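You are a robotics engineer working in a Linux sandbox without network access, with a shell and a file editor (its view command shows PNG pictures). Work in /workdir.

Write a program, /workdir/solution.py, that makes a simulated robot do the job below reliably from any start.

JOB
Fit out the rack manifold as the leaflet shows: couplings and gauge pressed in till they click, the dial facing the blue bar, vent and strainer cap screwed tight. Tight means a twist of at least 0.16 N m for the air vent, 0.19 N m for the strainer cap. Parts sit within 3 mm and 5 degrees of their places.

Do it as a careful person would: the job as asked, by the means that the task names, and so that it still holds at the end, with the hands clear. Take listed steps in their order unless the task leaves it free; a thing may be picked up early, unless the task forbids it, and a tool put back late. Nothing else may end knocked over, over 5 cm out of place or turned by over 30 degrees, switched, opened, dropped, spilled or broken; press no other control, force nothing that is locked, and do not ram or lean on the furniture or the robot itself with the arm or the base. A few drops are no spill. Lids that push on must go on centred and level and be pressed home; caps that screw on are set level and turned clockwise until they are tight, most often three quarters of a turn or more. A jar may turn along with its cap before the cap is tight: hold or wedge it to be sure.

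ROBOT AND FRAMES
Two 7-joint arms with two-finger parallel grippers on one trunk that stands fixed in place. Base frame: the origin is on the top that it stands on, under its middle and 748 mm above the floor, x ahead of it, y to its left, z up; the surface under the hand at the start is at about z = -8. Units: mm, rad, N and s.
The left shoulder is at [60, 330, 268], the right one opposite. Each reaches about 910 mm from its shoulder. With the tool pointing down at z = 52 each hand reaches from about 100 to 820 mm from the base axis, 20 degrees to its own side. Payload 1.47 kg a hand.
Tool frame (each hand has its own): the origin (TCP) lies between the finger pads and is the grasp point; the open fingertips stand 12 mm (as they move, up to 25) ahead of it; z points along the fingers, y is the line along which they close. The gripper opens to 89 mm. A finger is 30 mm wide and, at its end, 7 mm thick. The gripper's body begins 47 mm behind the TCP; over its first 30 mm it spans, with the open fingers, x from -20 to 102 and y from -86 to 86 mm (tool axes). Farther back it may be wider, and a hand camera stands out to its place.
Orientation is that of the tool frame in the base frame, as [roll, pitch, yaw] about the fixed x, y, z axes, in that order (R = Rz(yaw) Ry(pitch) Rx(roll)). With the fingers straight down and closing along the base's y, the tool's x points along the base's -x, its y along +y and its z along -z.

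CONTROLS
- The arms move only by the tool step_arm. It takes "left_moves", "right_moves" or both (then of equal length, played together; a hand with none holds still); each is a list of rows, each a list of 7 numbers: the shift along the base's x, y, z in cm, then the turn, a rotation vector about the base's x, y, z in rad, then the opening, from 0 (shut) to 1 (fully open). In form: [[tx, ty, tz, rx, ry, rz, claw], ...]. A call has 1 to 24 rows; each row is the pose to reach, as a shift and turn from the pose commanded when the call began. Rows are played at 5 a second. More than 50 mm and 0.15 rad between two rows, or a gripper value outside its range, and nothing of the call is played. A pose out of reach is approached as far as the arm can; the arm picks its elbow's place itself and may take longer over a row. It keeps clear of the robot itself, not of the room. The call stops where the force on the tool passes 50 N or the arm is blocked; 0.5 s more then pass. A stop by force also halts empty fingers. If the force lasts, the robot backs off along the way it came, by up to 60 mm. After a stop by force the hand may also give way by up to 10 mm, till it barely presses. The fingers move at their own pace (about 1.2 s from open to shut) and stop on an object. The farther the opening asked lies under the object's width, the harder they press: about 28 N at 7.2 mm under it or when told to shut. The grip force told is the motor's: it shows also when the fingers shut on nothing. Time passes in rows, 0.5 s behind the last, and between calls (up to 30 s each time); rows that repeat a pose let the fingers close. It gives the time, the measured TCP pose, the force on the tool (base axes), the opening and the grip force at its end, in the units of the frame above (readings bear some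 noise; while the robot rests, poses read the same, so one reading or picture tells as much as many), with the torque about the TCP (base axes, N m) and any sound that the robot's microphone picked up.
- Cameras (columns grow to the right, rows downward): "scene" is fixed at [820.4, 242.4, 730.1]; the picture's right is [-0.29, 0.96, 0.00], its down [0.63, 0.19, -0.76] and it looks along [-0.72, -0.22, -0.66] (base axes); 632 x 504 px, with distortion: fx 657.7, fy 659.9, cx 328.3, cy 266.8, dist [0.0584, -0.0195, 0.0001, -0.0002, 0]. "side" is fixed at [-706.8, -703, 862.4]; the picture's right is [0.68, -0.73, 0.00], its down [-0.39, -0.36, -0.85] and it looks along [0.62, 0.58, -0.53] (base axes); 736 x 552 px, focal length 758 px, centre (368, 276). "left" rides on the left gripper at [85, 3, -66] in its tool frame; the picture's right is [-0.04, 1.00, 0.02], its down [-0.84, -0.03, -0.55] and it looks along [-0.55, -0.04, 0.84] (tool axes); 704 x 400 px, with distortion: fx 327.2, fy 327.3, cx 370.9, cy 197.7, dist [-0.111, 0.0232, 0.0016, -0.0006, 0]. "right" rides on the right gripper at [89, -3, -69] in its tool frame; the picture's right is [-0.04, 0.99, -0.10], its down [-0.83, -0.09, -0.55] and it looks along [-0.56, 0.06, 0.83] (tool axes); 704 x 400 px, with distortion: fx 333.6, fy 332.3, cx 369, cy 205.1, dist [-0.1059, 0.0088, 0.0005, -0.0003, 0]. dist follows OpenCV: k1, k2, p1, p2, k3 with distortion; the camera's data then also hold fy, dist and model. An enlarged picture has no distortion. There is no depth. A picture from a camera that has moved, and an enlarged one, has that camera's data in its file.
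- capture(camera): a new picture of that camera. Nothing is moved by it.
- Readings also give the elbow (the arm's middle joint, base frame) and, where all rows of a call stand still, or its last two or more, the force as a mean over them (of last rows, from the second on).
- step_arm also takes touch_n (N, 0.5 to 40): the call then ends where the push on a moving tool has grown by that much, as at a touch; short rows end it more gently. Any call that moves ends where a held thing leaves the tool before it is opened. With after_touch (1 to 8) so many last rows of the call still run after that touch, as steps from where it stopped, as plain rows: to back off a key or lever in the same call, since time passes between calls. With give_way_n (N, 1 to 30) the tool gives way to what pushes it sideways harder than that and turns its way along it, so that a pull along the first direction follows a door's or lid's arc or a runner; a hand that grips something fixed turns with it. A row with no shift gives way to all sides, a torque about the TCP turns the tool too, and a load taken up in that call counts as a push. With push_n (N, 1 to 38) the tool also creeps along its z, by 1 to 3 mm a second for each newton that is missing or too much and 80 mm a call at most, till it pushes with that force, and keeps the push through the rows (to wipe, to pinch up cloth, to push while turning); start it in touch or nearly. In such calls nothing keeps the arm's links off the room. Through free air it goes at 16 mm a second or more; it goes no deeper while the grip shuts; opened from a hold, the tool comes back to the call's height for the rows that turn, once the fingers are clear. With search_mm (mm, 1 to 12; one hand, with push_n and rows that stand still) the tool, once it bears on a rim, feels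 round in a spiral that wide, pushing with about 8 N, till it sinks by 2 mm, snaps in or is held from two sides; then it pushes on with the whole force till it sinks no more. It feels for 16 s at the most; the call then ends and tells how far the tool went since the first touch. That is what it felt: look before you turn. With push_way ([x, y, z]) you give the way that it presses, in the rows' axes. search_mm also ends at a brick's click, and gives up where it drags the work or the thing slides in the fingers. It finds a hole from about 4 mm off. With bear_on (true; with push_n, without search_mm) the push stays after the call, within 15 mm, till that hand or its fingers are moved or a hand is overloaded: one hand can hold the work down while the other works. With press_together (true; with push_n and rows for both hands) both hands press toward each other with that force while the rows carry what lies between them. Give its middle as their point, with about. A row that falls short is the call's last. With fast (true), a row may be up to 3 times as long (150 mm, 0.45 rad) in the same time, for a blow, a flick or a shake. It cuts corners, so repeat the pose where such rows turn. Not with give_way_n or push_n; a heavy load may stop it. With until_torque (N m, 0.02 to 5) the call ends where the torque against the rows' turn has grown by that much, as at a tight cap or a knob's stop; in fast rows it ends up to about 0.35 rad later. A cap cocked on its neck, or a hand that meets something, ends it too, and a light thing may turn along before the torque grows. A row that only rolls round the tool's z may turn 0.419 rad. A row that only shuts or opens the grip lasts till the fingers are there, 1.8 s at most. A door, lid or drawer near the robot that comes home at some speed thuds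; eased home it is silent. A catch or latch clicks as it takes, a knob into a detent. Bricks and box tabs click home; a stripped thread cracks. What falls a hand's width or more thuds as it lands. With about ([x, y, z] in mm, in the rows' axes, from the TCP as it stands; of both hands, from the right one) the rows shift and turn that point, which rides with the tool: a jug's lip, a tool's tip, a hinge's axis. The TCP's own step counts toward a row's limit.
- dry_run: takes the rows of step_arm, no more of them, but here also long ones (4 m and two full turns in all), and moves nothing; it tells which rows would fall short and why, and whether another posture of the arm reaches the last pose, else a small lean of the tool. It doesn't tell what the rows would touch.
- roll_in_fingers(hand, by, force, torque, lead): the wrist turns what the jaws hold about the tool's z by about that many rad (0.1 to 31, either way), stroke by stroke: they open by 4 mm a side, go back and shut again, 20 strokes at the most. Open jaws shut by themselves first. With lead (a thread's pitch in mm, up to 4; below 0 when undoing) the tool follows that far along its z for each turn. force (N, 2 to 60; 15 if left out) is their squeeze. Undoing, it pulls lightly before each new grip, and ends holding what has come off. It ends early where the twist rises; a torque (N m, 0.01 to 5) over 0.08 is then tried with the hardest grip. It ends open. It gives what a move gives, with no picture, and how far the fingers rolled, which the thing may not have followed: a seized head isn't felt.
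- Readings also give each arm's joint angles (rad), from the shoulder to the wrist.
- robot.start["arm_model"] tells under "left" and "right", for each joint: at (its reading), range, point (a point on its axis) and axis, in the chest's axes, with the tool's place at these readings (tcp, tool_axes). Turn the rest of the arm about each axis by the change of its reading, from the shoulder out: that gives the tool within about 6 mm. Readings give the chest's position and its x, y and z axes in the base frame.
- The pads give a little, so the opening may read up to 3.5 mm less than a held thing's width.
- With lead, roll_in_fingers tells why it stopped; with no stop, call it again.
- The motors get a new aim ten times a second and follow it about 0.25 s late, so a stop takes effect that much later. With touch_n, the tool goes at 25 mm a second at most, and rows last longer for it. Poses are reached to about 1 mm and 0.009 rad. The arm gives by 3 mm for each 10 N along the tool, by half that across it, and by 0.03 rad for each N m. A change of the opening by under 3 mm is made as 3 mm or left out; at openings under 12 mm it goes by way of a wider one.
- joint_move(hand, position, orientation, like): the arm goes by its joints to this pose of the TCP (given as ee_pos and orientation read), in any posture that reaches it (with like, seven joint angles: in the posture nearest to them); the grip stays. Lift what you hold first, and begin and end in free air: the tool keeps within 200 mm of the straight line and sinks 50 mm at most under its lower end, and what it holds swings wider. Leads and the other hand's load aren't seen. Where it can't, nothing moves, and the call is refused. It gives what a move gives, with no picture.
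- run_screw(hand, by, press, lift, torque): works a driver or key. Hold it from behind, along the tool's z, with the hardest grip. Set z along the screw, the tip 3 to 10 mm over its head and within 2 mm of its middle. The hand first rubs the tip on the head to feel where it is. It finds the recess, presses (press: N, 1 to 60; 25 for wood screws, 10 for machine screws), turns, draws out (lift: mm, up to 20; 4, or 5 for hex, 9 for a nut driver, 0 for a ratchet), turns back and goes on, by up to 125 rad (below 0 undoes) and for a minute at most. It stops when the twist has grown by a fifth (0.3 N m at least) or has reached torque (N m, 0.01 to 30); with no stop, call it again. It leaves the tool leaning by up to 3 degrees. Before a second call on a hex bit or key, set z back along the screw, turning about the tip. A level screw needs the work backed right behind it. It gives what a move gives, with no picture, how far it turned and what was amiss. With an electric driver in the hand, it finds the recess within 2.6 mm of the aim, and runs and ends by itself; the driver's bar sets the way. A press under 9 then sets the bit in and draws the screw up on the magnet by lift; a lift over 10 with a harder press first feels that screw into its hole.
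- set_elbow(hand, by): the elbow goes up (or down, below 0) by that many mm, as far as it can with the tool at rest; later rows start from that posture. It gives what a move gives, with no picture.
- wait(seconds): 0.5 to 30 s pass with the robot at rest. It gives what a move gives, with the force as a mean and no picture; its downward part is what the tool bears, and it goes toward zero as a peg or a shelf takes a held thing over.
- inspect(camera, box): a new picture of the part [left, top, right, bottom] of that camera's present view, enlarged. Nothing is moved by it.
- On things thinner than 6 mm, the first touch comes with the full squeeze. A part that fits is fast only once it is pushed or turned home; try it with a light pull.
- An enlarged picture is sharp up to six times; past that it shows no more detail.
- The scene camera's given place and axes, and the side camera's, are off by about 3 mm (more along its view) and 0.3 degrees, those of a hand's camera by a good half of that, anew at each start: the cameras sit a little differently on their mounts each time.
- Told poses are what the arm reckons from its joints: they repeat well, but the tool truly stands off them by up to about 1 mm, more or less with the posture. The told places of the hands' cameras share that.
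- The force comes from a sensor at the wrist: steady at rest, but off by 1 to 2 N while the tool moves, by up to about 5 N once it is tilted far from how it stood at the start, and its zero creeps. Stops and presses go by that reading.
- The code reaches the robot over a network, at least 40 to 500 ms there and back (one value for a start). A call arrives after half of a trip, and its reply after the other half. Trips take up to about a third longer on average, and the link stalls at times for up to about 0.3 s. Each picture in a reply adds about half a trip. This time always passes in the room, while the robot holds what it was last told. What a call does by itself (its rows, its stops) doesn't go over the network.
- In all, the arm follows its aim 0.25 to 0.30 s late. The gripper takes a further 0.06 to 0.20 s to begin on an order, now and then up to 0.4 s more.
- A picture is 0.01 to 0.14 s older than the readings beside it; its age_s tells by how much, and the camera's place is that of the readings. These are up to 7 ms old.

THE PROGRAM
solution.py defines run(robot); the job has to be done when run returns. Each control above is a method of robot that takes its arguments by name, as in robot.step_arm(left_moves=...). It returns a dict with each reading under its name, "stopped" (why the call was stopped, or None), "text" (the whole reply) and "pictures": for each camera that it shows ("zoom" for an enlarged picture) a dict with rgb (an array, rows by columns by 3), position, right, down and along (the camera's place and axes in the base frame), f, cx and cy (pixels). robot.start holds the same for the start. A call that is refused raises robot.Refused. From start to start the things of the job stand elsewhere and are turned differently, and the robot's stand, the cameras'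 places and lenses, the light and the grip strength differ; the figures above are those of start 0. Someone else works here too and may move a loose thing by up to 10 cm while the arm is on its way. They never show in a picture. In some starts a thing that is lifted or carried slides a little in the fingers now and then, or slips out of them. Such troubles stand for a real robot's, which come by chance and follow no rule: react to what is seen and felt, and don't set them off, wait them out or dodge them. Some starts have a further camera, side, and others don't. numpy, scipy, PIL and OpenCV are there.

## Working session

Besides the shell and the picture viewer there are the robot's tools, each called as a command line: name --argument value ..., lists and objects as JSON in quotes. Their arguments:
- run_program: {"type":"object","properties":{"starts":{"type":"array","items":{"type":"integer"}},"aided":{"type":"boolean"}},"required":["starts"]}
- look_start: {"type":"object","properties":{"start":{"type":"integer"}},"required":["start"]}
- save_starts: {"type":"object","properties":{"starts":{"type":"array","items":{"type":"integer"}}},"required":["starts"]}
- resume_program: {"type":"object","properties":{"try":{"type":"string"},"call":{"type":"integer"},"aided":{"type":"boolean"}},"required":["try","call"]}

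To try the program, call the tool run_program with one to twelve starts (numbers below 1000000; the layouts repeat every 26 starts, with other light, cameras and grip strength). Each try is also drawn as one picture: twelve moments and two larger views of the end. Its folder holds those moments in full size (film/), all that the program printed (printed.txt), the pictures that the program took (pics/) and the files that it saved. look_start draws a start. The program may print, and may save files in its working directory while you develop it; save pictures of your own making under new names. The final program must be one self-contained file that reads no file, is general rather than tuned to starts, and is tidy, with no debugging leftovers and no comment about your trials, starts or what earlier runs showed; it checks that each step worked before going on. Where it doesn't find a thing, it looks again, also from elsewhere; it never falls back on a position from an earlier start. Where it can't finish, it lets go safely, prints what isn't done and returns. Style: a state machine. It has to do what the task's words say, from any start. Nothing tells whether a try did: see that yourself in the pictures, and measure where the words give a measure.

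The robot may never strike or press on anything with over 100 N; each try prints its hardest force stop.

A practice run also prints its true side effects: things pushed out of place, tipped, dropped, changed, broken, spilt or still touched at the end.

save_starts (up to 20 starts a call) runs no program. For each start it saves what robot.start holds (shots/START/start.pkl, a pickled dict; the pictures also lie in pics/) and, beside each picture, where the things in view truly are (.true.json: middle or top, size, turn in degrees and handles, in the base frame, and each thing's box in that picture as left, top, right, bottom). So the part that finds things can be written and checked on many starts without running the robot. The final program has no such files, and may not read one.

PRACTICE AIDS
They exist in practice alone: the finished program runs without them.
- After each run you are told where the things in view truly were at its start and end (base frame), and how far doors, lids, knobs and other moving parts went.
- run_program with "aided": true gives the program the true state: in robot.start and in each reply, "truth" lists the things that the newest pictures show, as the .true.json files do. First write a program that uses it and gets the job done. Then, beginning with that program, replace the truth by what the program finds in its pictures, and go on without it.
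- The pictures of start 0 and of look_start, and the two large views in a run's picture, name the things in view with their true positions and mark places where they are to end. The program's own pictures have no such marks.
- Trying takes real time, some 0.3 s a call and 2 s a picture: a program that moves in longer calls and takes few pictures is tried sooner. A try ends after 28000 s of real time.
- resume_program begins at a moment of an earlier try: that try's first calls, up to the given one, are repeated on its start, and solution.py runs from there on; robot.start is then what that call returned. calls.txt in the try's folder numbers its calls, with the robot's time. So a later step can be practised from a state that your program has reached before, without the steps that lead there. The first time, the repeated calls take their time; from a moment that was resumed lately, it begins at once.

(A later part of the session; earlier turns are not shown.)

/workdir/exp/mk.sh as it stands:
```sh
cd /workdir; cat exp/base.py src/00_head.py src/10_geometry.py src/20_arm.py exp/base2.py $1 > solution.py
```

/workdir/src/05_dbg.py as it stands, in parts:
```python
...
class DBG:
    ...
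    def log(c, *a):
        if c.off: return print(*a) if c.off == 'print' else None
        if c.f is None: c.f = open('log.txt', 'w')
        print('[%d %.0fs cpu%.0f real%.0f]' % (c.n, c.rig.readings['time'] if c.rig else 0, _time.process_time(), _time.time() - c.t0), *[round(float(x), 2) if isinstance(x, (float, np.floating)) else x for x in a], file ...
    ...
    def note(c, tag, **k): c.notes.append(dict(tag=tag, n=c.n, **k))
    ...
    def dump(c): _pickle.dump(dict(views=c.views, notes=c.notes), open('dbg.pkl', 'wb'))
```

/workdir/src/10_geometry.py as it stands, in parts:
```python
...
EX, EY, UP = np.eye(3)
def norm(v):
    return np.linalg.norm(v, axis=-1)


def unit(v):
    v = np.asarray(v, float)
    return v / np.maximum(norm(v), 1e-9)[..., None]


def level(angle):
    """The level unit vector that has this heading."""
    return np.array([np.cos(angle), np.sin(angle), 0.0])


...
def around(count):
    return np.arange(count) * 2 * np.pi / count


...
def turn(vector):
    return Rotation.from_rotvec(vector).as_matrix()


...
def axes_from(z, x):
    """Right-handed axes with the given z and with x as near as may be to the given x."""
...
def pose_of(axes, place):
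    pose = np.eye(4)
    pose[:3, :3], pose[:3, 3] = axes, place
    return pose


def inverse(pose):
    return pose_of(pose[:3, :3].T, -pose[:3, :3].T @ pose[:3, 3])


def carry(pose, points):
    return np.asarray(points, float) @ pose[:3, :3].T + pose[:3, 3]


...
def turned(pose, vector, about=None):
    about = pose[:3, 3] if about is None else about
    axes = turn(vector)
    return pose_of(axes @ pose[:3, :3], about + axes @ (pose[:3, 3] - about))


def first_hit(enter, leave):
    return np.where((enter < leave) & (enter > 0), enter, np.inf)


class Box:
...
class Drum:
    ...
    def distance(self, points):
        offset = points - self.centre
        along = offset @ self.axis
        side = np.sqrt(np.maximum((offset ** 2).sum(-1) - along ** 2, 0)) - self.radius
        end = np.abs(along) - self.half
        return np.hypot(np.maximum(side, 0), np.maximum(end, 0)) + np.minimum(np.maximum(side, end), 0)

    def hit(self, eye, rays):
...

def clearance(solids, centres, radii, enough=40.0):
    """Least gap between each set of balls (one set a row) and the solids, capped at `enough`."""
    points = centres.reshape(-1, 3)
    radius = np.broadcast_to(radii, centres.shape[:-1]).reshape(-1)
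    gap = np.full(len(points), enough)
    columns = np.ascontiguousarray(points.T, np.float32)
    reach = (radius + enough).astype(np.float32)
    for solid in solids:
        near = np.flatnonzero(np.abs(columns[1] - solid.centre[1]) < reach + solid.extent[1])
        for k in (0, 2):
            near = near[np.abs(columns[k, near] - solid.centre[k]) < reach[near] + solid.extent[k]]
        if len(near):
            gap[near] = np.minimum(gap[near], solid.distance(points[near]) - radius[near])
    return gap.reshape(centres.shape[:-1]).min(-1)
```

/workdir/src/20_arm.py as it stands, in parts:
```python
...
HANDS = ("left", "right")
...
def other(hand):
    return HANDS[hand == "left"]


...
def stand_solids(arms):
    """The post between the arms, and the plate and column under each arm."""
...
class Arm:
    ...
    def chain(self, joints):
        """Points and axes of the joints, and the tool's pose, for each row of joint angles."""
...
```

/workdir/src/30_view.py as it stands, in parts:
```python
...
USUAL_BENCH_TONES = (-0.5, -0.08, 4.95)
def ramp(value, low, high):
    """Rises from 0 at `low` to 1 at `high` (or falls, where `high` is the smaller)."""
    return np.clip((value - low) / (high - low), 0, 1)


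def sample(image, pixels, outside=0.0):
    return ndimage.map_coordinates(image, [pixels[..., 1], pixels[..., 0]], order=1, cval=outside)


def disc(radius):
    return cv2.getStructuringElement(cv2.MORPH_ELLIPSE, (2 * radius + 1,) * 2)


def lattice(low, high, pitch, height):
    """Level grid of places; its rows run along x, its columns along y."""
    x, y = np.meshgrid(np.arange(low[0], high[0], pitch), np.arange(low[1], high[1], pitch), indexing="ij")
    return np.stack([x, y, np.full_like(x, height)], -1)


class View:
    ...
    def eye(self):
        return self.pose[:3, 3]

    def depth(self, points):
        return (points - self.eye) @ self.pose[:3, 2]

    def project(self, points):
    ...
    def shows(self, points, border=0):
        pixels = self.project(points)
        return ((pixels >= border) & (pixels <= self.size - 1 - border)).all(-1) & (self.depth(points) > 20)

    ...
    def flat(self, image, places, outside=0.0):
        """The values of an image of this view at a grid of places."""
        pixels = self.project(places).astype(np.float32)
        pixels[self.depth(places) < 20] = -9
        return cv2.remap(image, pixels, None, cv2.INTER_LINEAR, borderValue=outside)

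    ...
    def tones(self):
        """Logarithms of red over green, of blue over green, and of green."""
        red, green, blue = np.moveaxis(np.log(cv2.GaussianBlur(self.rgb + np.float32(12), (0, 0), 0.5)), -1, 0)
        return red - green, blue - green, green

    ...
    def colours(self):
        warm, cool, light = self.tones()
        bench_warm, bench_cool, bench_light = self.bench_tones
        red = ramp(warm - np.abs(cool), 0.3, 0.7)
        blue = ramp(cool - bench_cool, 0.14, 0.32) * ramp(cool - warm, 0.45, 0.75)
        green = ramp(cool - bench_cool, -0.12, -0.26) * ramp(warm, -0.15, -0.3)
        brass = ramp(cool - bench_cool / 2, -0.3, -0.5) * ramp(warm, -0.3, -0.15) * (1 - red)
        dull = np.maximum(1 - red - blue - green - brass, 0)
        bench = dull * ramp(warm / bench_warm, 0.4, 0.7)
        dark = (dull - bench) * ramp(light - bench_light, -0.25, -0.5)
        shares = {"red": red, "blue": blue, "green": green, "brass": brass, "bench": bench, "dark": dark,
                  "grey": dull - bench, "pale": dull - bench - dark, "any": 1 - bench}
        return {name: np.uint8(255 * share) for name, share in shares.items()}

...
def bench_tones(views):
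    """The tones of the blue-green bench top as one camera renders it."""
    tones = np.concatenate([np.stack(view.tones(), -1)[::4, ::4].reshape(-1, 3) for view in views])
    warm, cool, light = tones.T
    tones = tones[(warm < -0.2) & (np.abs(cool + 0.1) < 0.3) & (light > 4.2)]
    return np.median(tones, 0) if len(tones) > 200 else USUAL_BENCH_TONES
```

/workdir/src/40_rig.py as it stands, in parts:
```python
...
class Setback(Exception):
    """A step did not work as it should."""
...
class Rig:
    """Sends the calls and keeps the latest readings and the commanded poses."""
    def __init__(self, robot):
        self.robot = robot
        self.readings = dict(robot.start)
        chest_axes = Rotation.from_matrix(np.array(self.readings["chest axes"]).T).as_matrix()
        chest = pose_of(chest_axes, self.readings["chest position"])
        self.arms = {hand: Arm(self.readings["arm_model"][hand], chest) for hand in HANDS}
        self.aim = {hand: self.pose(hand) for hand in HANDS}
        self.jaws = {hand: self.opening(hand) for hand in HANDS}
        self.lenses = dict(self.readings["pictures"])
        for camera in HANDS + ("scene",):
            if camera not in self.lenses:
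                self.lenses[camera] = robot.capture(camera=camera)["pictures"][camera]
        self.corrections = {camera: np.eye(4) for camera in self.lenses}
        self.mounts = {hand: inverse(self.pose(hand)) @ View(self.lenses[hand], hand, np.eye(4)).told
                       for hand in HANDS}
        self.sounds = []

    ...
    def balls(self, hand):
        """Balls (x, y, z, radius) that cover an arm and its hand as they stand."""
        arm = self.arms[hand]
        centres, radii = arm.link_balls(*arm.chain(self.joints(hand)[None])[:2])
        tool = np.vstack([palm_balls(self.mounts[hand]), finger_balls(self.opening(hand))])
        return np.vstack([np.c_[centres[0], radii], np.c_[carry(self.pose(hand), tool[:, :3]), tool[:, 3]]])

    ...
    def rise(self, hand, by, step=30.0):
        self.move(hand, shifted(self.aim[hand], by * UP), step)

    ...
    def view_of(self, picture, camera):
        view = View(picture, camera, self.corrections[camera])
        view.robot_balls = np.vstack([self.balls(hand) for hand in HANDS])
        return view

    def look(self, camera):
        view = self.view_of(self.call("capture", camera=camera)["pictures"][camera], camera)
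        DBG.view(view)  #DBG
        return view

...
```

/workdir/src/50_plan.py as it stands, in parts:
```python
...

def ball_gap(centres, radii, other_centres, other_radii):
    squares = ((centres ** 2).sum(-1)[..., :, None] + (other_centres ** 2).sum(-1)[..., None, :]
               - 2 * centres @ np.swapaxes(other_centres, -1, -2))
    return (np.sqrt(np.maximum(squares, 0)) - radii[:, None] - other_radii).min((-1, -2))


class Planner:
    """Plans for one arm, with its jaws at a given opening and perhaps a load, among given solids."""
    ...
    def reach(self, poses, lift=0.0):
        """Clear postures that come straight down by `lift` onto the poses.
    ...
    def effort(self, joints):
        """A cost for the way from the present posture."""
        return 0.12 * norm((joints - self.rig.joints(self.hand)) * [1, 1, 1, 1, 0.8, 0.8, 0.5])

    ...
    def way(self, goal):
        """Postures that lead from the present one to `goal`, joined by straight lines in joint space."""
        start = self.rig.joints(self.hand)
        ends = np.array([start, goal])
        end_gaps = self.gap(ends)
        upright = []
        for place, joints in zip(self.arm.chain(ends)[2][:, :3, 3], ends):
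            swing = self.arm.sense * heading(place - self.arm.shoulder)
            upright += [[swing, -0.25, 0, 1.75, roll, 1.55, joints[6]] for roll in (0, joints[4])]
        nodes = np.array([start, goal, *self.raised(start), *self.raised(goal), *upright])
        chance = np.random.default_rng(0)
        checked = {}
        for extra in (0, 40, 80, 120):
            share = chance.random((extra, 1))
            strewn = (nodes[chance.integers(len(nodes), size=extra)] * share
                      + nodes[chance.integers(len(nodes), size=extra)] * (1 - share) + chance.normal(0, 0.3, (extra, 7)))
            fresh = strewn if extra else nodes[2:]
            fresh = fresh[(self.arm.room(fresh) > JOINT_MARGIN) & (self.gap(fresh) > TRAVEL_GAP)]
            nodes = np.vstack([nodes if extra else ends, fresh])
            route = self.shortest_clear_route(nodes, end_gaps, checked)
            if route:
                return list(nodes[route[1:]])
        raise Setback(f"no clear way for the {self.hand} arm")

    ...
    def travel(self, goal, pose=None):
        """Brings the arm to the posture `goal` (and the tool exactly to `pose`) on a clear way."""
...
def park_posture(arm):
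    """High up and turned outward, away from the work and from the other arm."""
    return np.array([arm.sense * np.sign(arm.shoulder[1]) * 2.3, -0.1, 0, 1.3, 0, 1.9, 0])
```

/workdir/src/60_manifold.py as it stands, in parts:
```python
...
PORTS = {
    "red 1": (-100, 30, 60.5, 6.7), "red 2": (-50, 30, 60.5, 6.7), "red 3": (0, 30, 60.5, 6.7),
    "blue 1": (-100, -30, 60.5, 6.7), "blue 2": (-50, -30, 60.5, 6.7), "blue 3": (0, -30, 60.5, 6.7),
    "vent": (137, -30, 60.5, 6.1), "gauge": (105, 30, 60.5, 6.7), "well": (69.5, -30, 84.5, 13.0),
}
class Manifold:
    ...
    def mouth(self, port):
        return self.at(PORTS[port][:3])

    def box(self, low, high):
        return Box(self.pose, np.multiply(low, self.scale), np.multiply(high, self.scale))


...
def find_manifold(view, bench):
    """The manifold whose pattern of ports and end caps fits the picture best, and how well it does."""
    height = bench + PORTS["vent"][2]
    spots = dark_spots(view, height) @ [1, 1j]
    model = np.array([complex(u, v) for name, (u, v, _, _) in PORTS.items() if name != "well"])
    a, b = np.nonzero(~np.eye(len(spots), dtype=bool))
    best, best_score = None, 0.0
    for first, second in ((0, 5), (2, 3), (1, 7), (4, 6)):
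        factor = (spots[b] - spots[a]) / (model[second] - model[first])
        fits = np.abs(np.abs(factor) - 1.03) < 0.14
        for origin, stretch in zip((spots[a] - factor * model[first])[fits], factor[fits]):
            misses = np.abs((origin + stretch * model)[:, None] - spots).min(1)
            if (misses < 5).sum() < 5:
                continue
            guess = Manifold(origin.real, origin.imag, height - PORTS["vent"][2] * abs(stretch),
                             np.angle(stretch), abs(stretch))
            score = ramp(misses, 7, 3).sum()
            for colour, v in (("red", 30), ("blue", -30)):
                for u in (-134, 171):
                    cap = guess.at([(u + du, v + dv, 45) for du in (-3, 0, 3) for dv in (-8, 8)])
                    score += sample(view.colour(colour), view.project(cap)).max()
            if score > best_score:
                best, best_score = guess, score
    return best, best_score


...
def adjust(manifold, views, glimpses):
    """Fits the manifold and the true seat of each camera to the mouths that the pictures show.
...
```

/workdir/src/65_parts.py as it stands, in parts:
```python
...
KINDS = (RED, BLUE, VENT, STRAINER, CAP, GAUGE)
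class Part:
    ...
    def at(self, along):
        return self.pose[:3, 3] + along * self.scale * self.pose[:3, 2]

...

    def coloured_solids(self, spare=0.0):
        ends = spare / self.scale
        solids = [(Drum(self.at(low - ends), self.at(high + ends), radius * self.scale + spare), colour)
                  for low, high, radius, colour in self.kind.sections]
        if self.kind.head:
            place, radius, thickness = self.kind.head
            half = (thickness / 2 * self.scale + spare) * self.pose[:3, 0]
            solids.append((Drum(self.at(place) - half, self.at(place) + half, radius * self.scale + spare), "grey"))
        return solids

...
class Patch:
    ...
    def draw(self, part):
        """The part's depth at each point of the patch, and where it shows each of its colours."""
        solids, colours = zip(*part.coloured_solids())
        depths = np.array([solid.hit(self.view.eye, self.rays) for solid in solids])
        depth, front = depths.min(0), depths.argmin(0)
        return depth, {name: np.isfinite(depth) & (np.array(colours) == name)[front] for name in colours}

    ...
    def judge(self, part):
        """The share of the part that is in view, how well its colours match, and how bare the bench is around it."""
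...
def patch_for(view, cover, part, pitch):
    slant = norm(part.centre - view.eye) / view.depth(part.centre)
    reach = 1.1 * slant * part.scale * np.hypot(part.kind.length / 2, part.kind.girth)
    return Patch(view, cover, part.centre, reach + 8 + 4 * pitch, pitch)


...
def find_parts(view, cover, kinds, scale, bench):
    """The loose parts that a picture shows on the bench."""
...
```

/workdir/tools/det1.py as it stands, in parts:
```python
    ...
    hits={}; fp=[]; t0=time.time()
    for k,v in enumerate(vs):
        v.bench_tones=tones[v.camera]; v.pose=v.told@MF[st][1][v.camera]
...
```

View /workdir/view/m1.png

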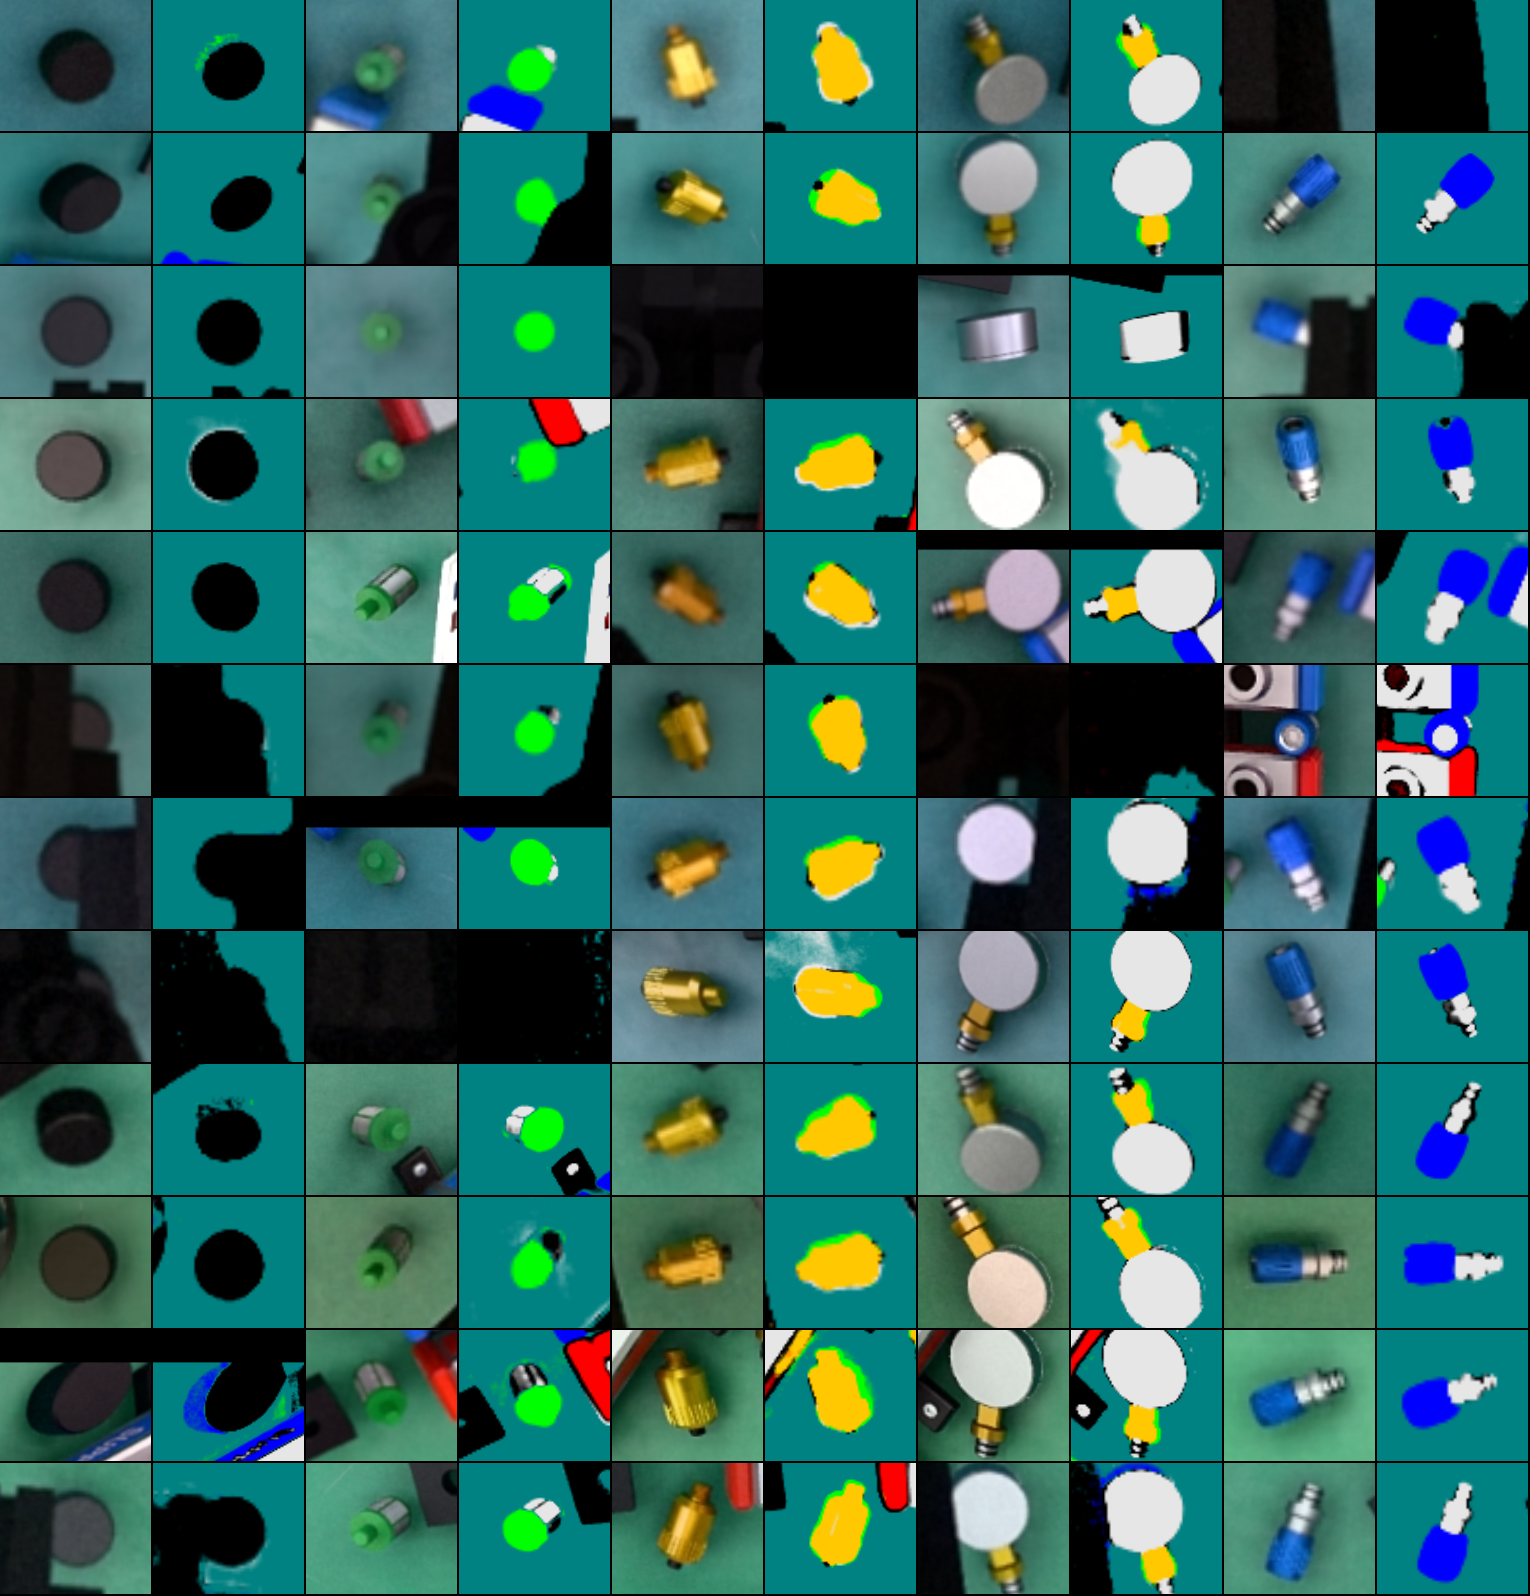

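```bash
cd /workdir && python3 - <<'E'
p='src/30_view.py'; s=open(p).read()
a=s.index('        red = ramp(warm'); b=s.index('        shares = {')
s=s[:a]+'''        lit = ramp(light + np.maximum(np.maximum(warm, cool), 0) - bench_light, -1.2, -0.9)
        red = lit * ramp(warm - np.abs(cool), 0.3, 0.7)
        blue = lit * ramp(cool - bench_cool, 0.14, 0.32) * ramp(cool - warm, 0.45, 0.75)
        green = lit * ramp(cool - bench_cool, -0.12, -0.26) * ramp(warm, -0.15, -0.3)
        brass = lit * ramp(cool - bench_cool / 2, -0.22, -0.42) * ramp(warm, -0.3, -0.15) * (1 - red)
        dull = np.maximum(1 - red - blue - green - brass, 0)
        bench = lit * dull * ramp(warm / bench_warm, 0.35, 0.65)
        dark = (dull - bench) * ramp(light - bench_light, -0.25, -0.5)
'''+s[b:]
open(p,'w').write(s)

p='src/10_geometry.py'; s=open(p).read()
s=s.replace('''def first_hit(''','''def corner_distance(side, end):
    return np.hypot(np.maximum(side, 0), np.maximum(end, 0)) + np.minimum(np.maximum(side, end), 0)


def first_hit(''')
s=s.replace('''        end = np.abs(along) - self.half
        return np.hypot(np.maximum(side, 0), np.maximum(end, 0)) + np.minimum(np.maximum(side, end), 0)
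''','''        return corner_distance(side, np.abs(along) - self.half)
''')
s=s.replace('''def clearance(''','''class Heap:
    """Whatever stands, up to a height, on the marked cells of a level grid."""

    def __init__(self, marked, corner, pitch, top):
        self.corner, self.pitch, self.top = corner, pitch, top
        self.field = pitch * (ndimage.distance_transform_edt(~marked) - ndimage.distance_transform_edt(marked) - 1)
        self.centre, self.extent = np.zeros(3), np.array([np.inf, np.inf, top])

    def distance(self, points):
        side = sample(self.field, (points - self.corner)[..., 1::-1] / self.pitch)
        return corner_distance(side, points[..., 2] - self.top)


def clearance(''')
open(p,'w').write(s)

p='src/60_manifold.py'; s=open(p).read()
s=s.replace('''    def box(self, low, high):
        return Box(self.pose, np.multiply(low, self.scale), np.multiply(high, self.scale))
''','''    def solids(self):
        """The bars with their end caps, straps, feet and bosses, and the two holders that belong to it."""
        boxes = [((-139, v - 21.5, 0), (176, v + 21.5, 47)) for v in (-30, 30)]
        for u in (-75, 35):
            boxes += [((u - 6, -52, 0), (u + 6, 52, 48)), ((u - 11, -71, 0), (u + 11, 71, 10))]
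        solids = [Box(self.pose, *np.multiply(corners, self.scale)) for corners in boxes]
        for name, (u, v, top, _) in PORTS.items():
            solids.append(Drum(self.at([u, v, 30]), self.at([u, v, top]), self.scale * (18 if name == "well" else 13)))
        for middle, half in (((-280, -19.5, 0), (73, 46, 16)), ((304, 30, 0), (60, 23, 16))):
            half = np.multiply(half, self.scale)
            solids.append(Box(self.pose, middle - half, middle + half))
        return solids
''')
open(p,'w').write(s)

p='src/65_parts.py'; s=open(p).read()
s=s.replace('''            half = (thickness / 2 * self.scale + spare) * self.pose[:3, 0]
            solids.append((Drum(self.at(place) - half, self.at(place) + half, radius * self.scale + spare), "grey"))
''','''            faces, rim = ("grey", None) if self.rest == "lying" else (None, "grey")
            for colour, out in ((faces, 0.1), (rim, -0.1)):
                half = (thickness / 2 * self.scale + spare + out) * self.pose[:3, 0]
                head = Drum(self.at(place) - half, self.at(place) + half, radius * self.scale + spare - out)
                solids.append((head, colour))
''')
s=s.replace("[front] for name in colours}","[front] for name in colours if name}")
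s=s.replace('''    def coloured_solids(self, spare=0.0):
''','''    def coloured_solids(self, spare=0.0):
        """Its solids, each with its colour; with None where bright steel mirrors the bench."""
''')
open(p,'w').write(s)

p='src/40_rig.py'; s=open(p).read()
s=s.replace('''        self.mounts = {''','''        self.bench_tones = {camera: USUAL_BENCH_TONES for camera in self.lenses}
        self.mounts = {''')
s=s.replace('''        view.robot_balls = np.vstack([self.balls(hand) for hand in HANDS])
''','''        view.robot_balls = np.vstack([self.balls(hand) for hand in HANDS])
        view.bench_tones = self.bench_tones[camera]
''')
open(p,'w').write(s)
E
cat > src/70_room.py <<'E'
# ----------------------------------------------------------------------------
# What is known of the room
# ----------------------------------------------------------------------------
MAP_PITCH = 4.0
TALLEST_THING = 295.0
TALLEST_STRAY = 150.0


class Room:
    """The bench with the manifold, the parts and whatever else stands on it."""

    def __init__(self, rig):
        self.stand = stand_solids(rig.arms.values())
        self.bench = -7.0
        self.manifold = None
        self.leaflet = []
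        self.loose = []
        self.in_ports = {}
        self.cells = lattice([-400, -1100], [1100, 1100], MAP_PITCH, self.bench)
        self.bare = np.zeros(self.cells.shape[:2], bool)
        self.unknown = [Box(np.eye(4), [260, -2000, -50], [2000, 2000, TALLEST_THING]),
                        Box(np.eye(4), [-2000, -2000, -50], [2000, 2000, TALLEST_STRAY])]

    def set_manifold(self, manifold):
        self.manifold = manifold
        self.cells[..., 2] = self.bench = manifold.pose[2, 3]

    def fixtures(self):
        """What does not move about."""
        fitted = [solid for part in self.in_ports.values() for solid in part.solids(1.5)]
        return self.stand + self.leaflet + (self.manifold.solids() if self.manifold else []) + fitted

    def solids(self, without=None):
        """All that a hand has to keep clear of."""
        parts = [part for part in (*self.loose, *self.in_ports.values()) if part is not without]
        return (self.stand + self.leaflet + self.unknown + (self.manifold.solids() if self.manifold else [])
                + [Box(np.eye(4), [-2000, -2000, -500], [2000, 2000, self.bench])]
                + [solid for part in parts for solid in part.solids(1.5)])

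    def map_bench(self, view):
        """Marks where a picture shows the bare bench."""
        bright = view.tones()[2] > view.bench_tones[2] - 0.8
        shown = (view.colours["bench"] > 200) & bright & np.isinf(view.cover(self.fixtures()))
        self.bare |= view.flat(cv2.erode(shown.astype(np.uint8), disc(1)), self.cells) > 0

    def is_bare(self, places):
        return sample(self.bare * 1.0, (places - self.cells[0, 0])[..., 1::-1] / MAP_PITCH) > 0.5

    def find_leaflet(self):
        """The leaflet leans back from the longest straight edge that ends the bare bench behind the red bar."""
        grid = lattice([-600, 60], [600, 420], MAP_PITCH, 0)
        edges = []
        for angle in np.arange(-0.4, 0.4, 0.02):
            frame = turned(self.manifold.pose, angle * UP)
            bare = self.is_bare(carry(frame, grid))
            blocked = ndimage.uniform_filter1d(bare * 1.0, 25, axis=1, origin=-12) < 0.1
            counts = (bare[:, :-27] & ~bare[:, 2:-25] & blocked[:, 2:-25]).sum(0)
            column = int(counts.argmax())
            edges.append((counts[column], frame, column, ndimage.binary_closing(~bare[:, column + 4], iterations=2)))
        count, frame, column, covered = max(edges, key=lambda edge: edge[0])
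        DBG.log("leaflet", count * MAP_PITCH, grid[0, column, 1])  #DBG
        if count * MAP_PITCH > 200:
            runs = ndimage.label(covered)[0]
            ends = grid[runs == np.bincount(runs)[1:].argmax() + 1, 0, 0][[0, -1]]
            width = min(np.ptp(ends), 480)
            face = frame @ pose_of(turn(-np.radians(30) * EX), [0, grid[0, column, 1], 0])
            self.leaflet = [Box(face, [ends[0] - 6, -3, -60], [ends[1] + 6, 0.4 * width, 0.74 * width + 10])]

    def footprint(self, solids, spare):
        """The cells that lie under or near the solids."""
        marked = np.zeros(self.bare.shape, np.uint8)
        for solid in solids:
            low, high = ((solid.centre + side * solid.extent - self.cells[0, 0]) / MAP_PITCH for side in (-1, 1))
            window = tuple(slice(max(int(low[k]), 0), max(int(high[k]) + 2, 0)) for k in (0, 1))
            for height in (4, 30, 55, 95):
                marked[window] |= solid.distance(self.cells[window] + height * UP) < MAP_PITCH / 2
        return cv2.dilate(marked, disc(int(spare / MAP_PITCH))) > 0

    def map_unknown(self):
        """Takes all that is neither known nor seen to be bare for an obstacle; the wider, the taller."""
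        unknown = (~self.bare & ~self.footprint(self.fixtures(), 24)).astype(np.uint8)
        self.unknown = []
        for radius, height in ((2, 60), (7, TALLEST_STRAY if self.leaflet else TALLEST_THING)):
            marked = cv2.morphologyEx(unknown, cv2.MORPH_OPEN, disc(radius)) > 0
            self.unknown.append(Heap(marked, self.cells[0, 0], MAP_PITCH, self.bench + height))

    def note_parts(self, view):
        """Brings the list of loose parts up to date with a picture. Gives the parts that it shows."""
        cover = view.cover(self.fixtures())
        shown = []
        for part in find_parts(view, cover, KINDS, self.manifold.scale, self.bench):
            known = min(self.loose, key=lambda known: norm(known.centre - part.centre), default=None)
            if known is None or norm(known.centre - part.centre) > (20 if known.kind is not part.kind else 28):
                self.loose.append(part)
                shown.append(part)
            elif known not in shown:
                if part.grain < max(known.grain, 0.9):
                    known.kind, known.pose, known.grain = part.kind, part.pose, part.grain
                shown.append(known)
            else:
                self.loose.append(part)
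                shown.append(part)
        for part in [part for part in self.loose if part not in shown and view.shows(part.centre)]:
            in_view, match, _ = patch_for(view, cover, part, 1.2).judge(part)
            if in_view > 0.8 and match < 0.2 and view.depth(part.centre) / view.focal[0] < max(part.grain, 1.2):
                self.loose.remove(part)
        self.bare |= self.footprint([solid for part in shown for solid in part.solids()], 16)
        return shown

    def take_in(self, view):
        shown = self.note_parts(view)
        self.map_bench(view)
        self.map_unknown()
        return shown
E
cat > src/80_survey.py <<'E'
# ----------------------------------------------------------------------------
# Looking about
# ----------------------------------------------------------------------------
class Scout:
    """Moves the arms, one at a time, and looks with their cameras."""

    def __init__(self, rig, room):
        self.rig, self.room = rig, room

    def park(self, hand):
        posture = park_posture(self.rig.arms[hand])
        place = self.rig.arms[hand].chain(posture[None])[2][0, :3, 3]
        if norm(self.rig.pose(hand)[:3, 3] - place) > 30:
            Planner(self.rig, hand, self.room.solids()).travel(posture)

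    def go(self, hand, posture, pose, load=None, without=None):
        """Brings one hand to a pose, with the other arm out of the way."""
        self.park(other(hand))
        Planner(self.rig, hand, self.room.solids(without), load=load).travel(posture, pose)

    def look_at(self, target, distance, sights, hands=HANDS, rights=None):
        """A picture of a place, taken from the earliest of the directions `sights` that is easy to reach; or None."""
        rights = [level(angle) for angle in around(8)] if rights is None else rights
        cameras = np.array([pose_of(axes_from(-sight, right), target + distance * unit(sight))
                            for sight in sights for right in rights])
        options = []
        for hand in hands:
            planner = Planner(self.rig, hand, self.room.solids(), other_parked=True)
            poses = cameras @ inverse(self.rig.mounts[hand])
            index, postures, cost = planner.reach(poses)
            cost += planner.effort(postures) + 2 * (index // len(rights)) / len(sights)
            options += [(cost[k], hand, postures[k], poses[index[k]]) for k in np.argsort(cost)[:2]]
        for _, hand, posture, pose in sorted(options, key=lambda option: option[0]):
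            try:
                self.go(hand, posture, pose)
            except NoWay:
                continue
            return self.rig.look(hand)
        return None

    def look_down(self, target, distance, hands=HANDS):
        inward = -unit(target * [1, 1, 0])
        return self.look_at(target, distance, [UP + lean * inward for lean in (0, -0.3, 0.3, 0.7)], hands)

    def first_views(self):
        """Pictures in which the manifold may show: from where the cameras stand, then from all around."""
        yield from (self.rig.look(camera) for camera in self.rig.lenses)
        for angle, radius in ((-0.5, 380), (0.5, 380), (0, 600), (-1.0, 600), (1.0, 600), (-1.6, 600), (1.6, 600)):
            view = self.look_down(radius * level(angle), 540)
            if view:
                yield view

    def survey(self):
        """Finds the manifold, the leaflet and the parts, and calibrates the cameras on the manifold's ports."""
        rig, room = self.rig, self.room
        views, glimpses, scores = [], {}, {}

        def add(view):
            views.append(view)
            guess, scores[view] = find_manifold(view, room.bench)
            if scores[view] > 7:
                glimpses[view] = guess
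            DBG.log("view", view.camera, scores[view], guess and guess.numbers)  #DBG

        def settle():
            best = glimpses[max(glimpses, key=scores.get)]
            agreeing = {view: guess for view, guess in glimpses.items()
                        if norm(guess.mouth("vent") - best.mouth("vent")) < 25}
            manifold, corrections = adjust(room.manifold or best, views, {} if room.manifold else agreeing)
            room.set_manifold(manifold)
            rig.corrections.update(corrections)
            DBG.log("manifold", manifold.numbers * [1, 1, 1, 57.3, 100], {c: k[:3, 3] for c, k in corrections.items()})  #DBG

        for view in self.first_views():
            add(view)
            if len(views) >= len(rig.lenses) and max(scores.values()) > (8.5 if len(glimpses) > 1 else 10.3):
                break
        if not glimpses:
            raise Setback("the manifold was not found")
        rough = glimpses[max(glimpses, key=scores.get)]
        stops = sorted(rough.at([(u, 0, 0) for u in (-370, -125, 125, 370)]), key=lambda stop: stop[1])
        for view in (self.look_down(stop, 540, [HANDS[int(stop[1] < 0)]]) for stop in stops):
            if view:
                add(view)
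        settle()
        for camera in {view.camera for view in views}:
            rig.bench_tones[camera] = bench_tones([view for view in views if view.camera == camera])
        for view in views:
            view.bench_tones = rig.bench_tones[view.camera]
        overviews = [view for view in views if view.camera in HANDS]
        for view in overviews:
            room.map_bench(view)
        room.find_leaflet()
        for view in overviews:
            room.note_parts(view)
        room.map_unknown()

        close = []
        for hand in (views[-1].camera, other(views[-1].camera)):
            for angle, u in zip(rough.numbers[3] + around(4) + np.pi / 4, (-30, 70, -30, 70)):
                out = level(angle)
                view = self.look_at(room.manifold.at([u, 0, 60]), 230, [UP + lean * out for lean in (0.45, 0.2, 0)],
                                    [hand], [np.cross(out, UP)])
                close += [view] if view else []
        views += close
        settle()
        for view in close:
            room.take_in(view)
E
python3 - <<'E'
p='/workdir/src/50_plan.py'; s=open(p).read()
s=s.replace('raise Setback(f"no clear way','raise NoWay(f"no clear way')
s=s.replace('''def ball_gap(''','''class NoWay(Setback):
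    """No clear way was found; nothing has moved."""


def ball_gap(''')
open(p,'w').write(s)
p='/workdir/src/60_manifold.py'; s=open(p).read()
s=s.replace('''            for colour, v in (("red", 30), ("blue", -30)):''','''            for shown, v in ((red, 30), (blue, -30)):''').replace("sample(view.colour(colour), view.project(cap))","sample(shown, view.project(cap))")
s=s.replace('''    best, best_score = None, 0.0
''','''    warm, cool, _ = view.tones()
    red, blue = ramp(warm - np.maximum(cool, 0), 0.4, 0.7), ramp(cool, 0.2, 0.4) * ramp(cool - warm, 0.3, 0.6)
    best, best_score = None, 0.0
''')
open(p,'w').write(s)
E
cat > exp/s2.py <<'E'
def run(robot):
    rig=Rig(robot); room=Room(rig); sc=Scout(rig,room)
    try:
        for h in HANDS: rig.jaws[h]=0; rig.rise(h,max(0,380-rig.height(h)))
        sc.survey()
        for p in room.loose: DBG.log(p.kind.name,p.rest,p.centre,p.grain)
        DBG.note('room',numbers=room.manifold.numbers,corr=rig.corrections,tones=rig.bench_tones)
    finally: DBG.dump()
E
sed -i 's/    sol=stand_solids.*/    sol=stand_solids(rig.arms.values())+M.solids()/; s/    for k,v in enumerate(vs):/    for k,v in enumerate(vs):\n        if v.camera not in HANDS: continue/' tools/det1.py
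python3 tools/det1.py 2>&1 | cut -c1-300 | head -70
```

```text
105 t/view 0.8 [('mesh', 2, 4.3, 0.73), ('blue', 2, 4.5, 0.75), ('blue', 7, 5.0, 0.79), ('blue', 7, 4.4, 0.77), ('red ', 6, 5.2, 0.74), ('red ', 4, 3.8, 0.81), ('red ', 1, 4.0, 0.85), ('stra', 1, 4.1, 0.76), ('air ', 4, 4.9, 0.82), ('push', 2, 5.1, 0.86)]
   FP 1 ri strainer cap lying [ 173. -552.   16.] 14 [   1.      0.88    1.   1076.14]
   FP 4 le gauge standing [596. 164.  34.] 776 [  1.     0.56   0.6  -76.  ]
   FP 11 ri gauge standing [ 422. -400.   34.] 308 [  1.     0.86   0.59 475.86]
107 t/view 0.3 [('mesh', 2, 1.6, 0.72), ('blue', 7, 1.8, 0.7), ('blue', 6, 5.4, 0.75), ('blue', 1, 0.9, 0.63), ('red ', 3, 1.5, 0.61), ('red ', 2, 2.3, 0.62), ('red ', 2, 1.4, 0.65), ('stra', 2, 2.3, 0.87), ('air ', 1, 4.5, 0.8), ('push', 2, 3.2, 0.84)]
   FP 5 le strainer lying [ 383. -443.    6.] 20 [  1.     0.85   1.   568.31]
   FP 6 le gauge standing [649. 270.  34.] 1044 [  1.     0.76   0.6  450.65]
   FP 8 ri gauge standing [ 414. -626.   34.] 263 [  1.     0.91   0.64 637.12]
108 t/view 0.3 [('mesh', 2, 1.4, 0.74), ('blue', 2, 1.6, 0.73), ('blue', 7, 2.3, 0.69), ('blue', 1, 2.1, 0.74), ('red ', 6, 2.5, 0.74), ('red ', 7, 3.5, 0.71), ('red ', 1, 1.9, 0.82), ('stra', 1, 3.0, 0.87), ('air ', 1, 1.9, 0.83), ('push', 4, 2.0, 0.78)]
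   FP 1 ri gauge standing [ 440. -463.   29.] 117 [  1.     0.94   0.58 896.7 ]
   FP 2 le gauge standing [ 422. -379.   29.] 131 [  1.     0.85   0.63 507.54]
   FP 4 le blue coupling standing [189. 157.  17.] 24 [  0.91   0.9    1.   370.04]
   FP 9 ri strainer cap lying [ 180. -591.   11.] 10 [  0.76   0.91   1.   661.55]
110 t/view 0.4 [('mesh', 1, 1.9, 0.81), ('blue', 6, 2.9, 0.75), ('blue', 7, 3.2, 0.72), ('blue', 6, 2.4, 0.7), ('red ', 5, 2.5, 0.77), ('red ', 6, 4.8, 0.8), ('red ', 5, 2.6, 0.78), ('stra', 3, 2.2, 0.85), ('air ', 5, 2.5, 0.91), ('push', 3, 1.8, 0.62)]
   FP 5 le strainer lying [331. -60.   3.] 15 [  0.51   0.75   1.   461.79]
111 t/view 0.2 [('mesh', 4, 1.8, 0.76), ('blue', 2, 0.8, 0.84), ('blue', 2, 1.0, 0.8), ('blue', 5, 1.2, 0.78), ('red ', 1, 1.2, 0.76), ('red ', 3, 0.7, 0.82), ('red ', 1, 0.7, 0.69), ('stra', 2, 1.8, 0.86), ('air ', 3, 2.4, 0.83), ('push', 3, 2.6, 0.83)]
   FP 2 le strainer lying [ 592. -304.    8.] 17 [  1.     0.83   1.   586.62]
   FP 8 ri strainer cap lying [ 361. -432.   17.] 12 [   1.      0.88    0.99 1117.71]
   FP 8 ri strainer lying [ 596. -286.    8.] 19 [  1.     0.89   1.   856.51]
   FP 11 ri strainer cap lying [ 362. -417.   17.] 13 [   1.      0.92    1.   1289.9 ]
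115 t/view 0.4 [('mesh', 0, 0, 0.0), ('blue', 1, 8.1, 0.66), ('blue', 2, 2.3, 0.81), ('blue', 8, 4.5, 0.82), ('red ', 2, 2.0, 0.82), ('red ', 1, 2.2, 0.8), ('red ', 7, 2.7, 0.76), ('stra', 0, 0, 0.0), ('air ', 6, 3.1, 0.9), ('push', 0, 0, 0.0)]
   FP 1 ri gauge standing [ 503. -439.   38.] 165 [  1.     0.96   0.56 988.41]
   FP 2 le strainer cap lying [ 346. -445.   19.] 282 [  0.93   0.83   0.62 961.89]
   FP 2 le blue coupling standing [277. -71.  26.] 15 [ 0.93  0.6   0.88 84.27]
   FP 2 le gauge lying [ 500. -435.    9.] 165 [ 1.    0.61  0.64 12.32]
   FP 11 ri gauge lying [562. 231.   9.] 691 [  0.76   0.69   0.8  628.88]
117 t/view 0.7 [('mesh', 4, 2.3, 0.64), ('blue', 4, 1.3, 0.84), ('blue', 8, 2.6, 0.8), ('blue', 4, 2.6, 0.8), ('red ', 5, 1.1, 0.69), ('red ', 7, 2.9, 0.75), ('red ', 5, 2.9, 0.77), ('stra', 0, 0, 0.0), ('air ', 2, 2.0, 0.9), ('push', 2, 1.5, 0.76)]
   FP 4 le strainer cap lying [ 114. -144.   18.] 10 [   1.      0.89    0.98 1084.35]
   FP 8 ri gauge lying [-539. -475.    7.] 993 [   1.      0.67    0.55 1539.63]
   FP 8 ri gauge lying [-581. -430.    7.] 995 [   0.88    0.83    0.71 1349.92]
   FP 10 ri strainer lying [234. 329.   8.] 21 [  1.     0.87   1.   867.99]
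   FP 10 ri gauge standing [185. 252.  36.] 50 [  1.     0.8    0.76 647.32]
   FP 11 ri gauge lying [ 96. 473.   7.] 272 [  0.52   0.64   0.93 469.67]
119 t/view 0.4 [('mesh', 0, 0, 0.0), ('blue', 8, 4.2, 0.71), ('blue', 0, 0, 0.0), ('blue', 7, 4.7, 0.67), ('red ', 3, 3.6, 0.83), ('red ', 2, 3.9, 0.79), ('red ', 8, 4.6, 0.76), ('stra', 0, 0, 0.0), ('air ', 6, 5.0, 0.84), ('push', 6, 4.6, 0.82)]
   FP 1 ri blue coupling lying [395. -77.  13.] 14 [  0.79   0.71   0.73 552.8 ]
   FP 4 le strainer cap lying [ 208. -288.   24.] 15 [   1.      0.91    0.99 1263.98]
   FP 5 le strainer cap lying [ 216. -285.   24.] 18 [   1.      0.91    0.99 1584.31]
   FP 9 ri blue coupling lying [384. -76.  13.] 18 [  0.55   0.57   0.8  142.02]
120 t/view 0.4 [('mesh', 2, 1.8, 0.64), ('blue', 5, 1.4, 0.71), ('blue', 1, 2.0, 0.73), ('blue', 5, 2.0, 0.83), ('red ', 4, 1.3, 0.73), ('red ', 6, 1.9, 0.72), ('red ', 3, 2.2, 0.75), ('stra', 3, 4.3, 0.84), ('air ', 5, 3.5, 0.83), ('push', 6, 2.8, 0.84)]
   FP 1 ri strainer lying [ 363. -295.   12.] 25 [  1.     0.68   0.83 625.91]
   FP 5 le strainer cap lying [ 701. -343.   22.] 15 [   1.      0.89    1.   1248.41]
   FP 5 le strainer lying [ 349. -327.   12.] 18 [  0.97   0.77   1.   519.64]
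   FP 8 ri strainer cap lying [ 691. -361.   22.] 19 [   1.      0.91    1.   1572.19]
   FP 8 ri strainer lying [ 371. -290.   12.] 32 [  0.92   0.93   0.75 892.45]
   FP 9 ri gauge standing [ 634. -252.   41.] 358 [  1.     0.9    0.64 679.  ]
   FP 11 ri strainer cap lying [ 693. -348.   22.] 16 [   1.      0.89    0.97 1433.59]
123 t/view 0.4 [('mesh', 1, 1.2, 0.6), ('blue', 5, 3.6, 0.73), ('blue', 7, 7.5, 0.75), ('blue', 6, 5.0, 0.82), ('red ', 3, 2.9, 0.75), ('red ', 4, 4.8, 0.74), ('red ', 5, 3.1, 0.7), ('stra', 2, 2.9, 0.88), ('air ', 2, 2.3, 0.93), ('push', 4, 1.8, 0.86)]
   FP 4 le gauge lying [ 423. -294.    8.] 704 [  0.86   0.55   0.67 922.55]
   FP 8 ri strainer cap lying [-492. -472.   19.] 700 [   1.      0.76    0.91 1028.75]
   FP 10 ri strainer lying [239. 351.   9.] 20 [  1.     0.79   1.   676.89]
125 t/view 0.5 [('mesh', 3, 5.0, 0.7), ('blue', 5, 2.9, 0.7), ('blue', 2, 1.9, 0.76), ('blue', 1, 2.6, 0.63), ('red ', 4, 2.2, 0.74), ('red ', 3, 2.6, 0.74), ('red ', 5, 2.3, 0.74), ('stra', 3, 2.6, 0.88), ('air ', 3, 6.8, 0.77), ('push', 6, 3.4, 0.82)]
   FP 4 le air vent standing [ 465. -170.   22.] 17 [  1.     0.61   0.8  299.34]
   FP 5 le gauge standing [ 487. -220.   36.] 140 [  1.     0.57   1.   -14.42]
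   FP 8 ri strainer lying [ 510. -299.    7.] 17 [  1.     0.67   0.98 728.94]
   FP 10 ri strainer lying [ 503. -321.    7.] 18 [  0.95   0.74   0.92 588.07]
   FP 11 ri air vent standing [ 462. -173.   22.] 15 [  1.     0.77   0.89 598.59]
129 t/view 0.5 [('mesh', 3, 5.5, 0.69), ('blue', 2, 2.7, 0.72), ('blue', 3, 3.5, 0.68), ('blue', 2, 2.8, 0.75), ('red ', 5, 6.0, 0.64), ('red ', 1, 2.6, 0.79), ('red ', 5, 4.2, 0.68), ('stra', 1, 2.5, 0.83), ('air ', 4, 4.8, 0.9), ('push', 3, 3.3, 0.78)]
   FP 1 ri gauge standing [ 461. -375.   39.] 298 [  1.     0.9    0.62 750.19]
   FP 2 le gauge lying [ 408. -361.    9.] 242 [  0.5    0.59   0.7  631.26]
   FP 4 le gauge lying [432. 545.   9.] 847 [   0.82    0.9     0.68 1416.59]
   FP 5 le gauge lying [ 408. -369.    9.] 246 [   0.84    0.76    0.64 1380.72]
   FP 5 le air vent standing [ 807. -614.   25.] 473 [  0.52   0.57   0.71 138.12]
   FP 7 le gauge standing [518. 471.  39.] 809 [  1.     0.66   0.64 190.37]
   FP 8 ri gauge lying [ 468. -855.    9.] 653 [   0.85    0.77    0.68 1018.49]
```

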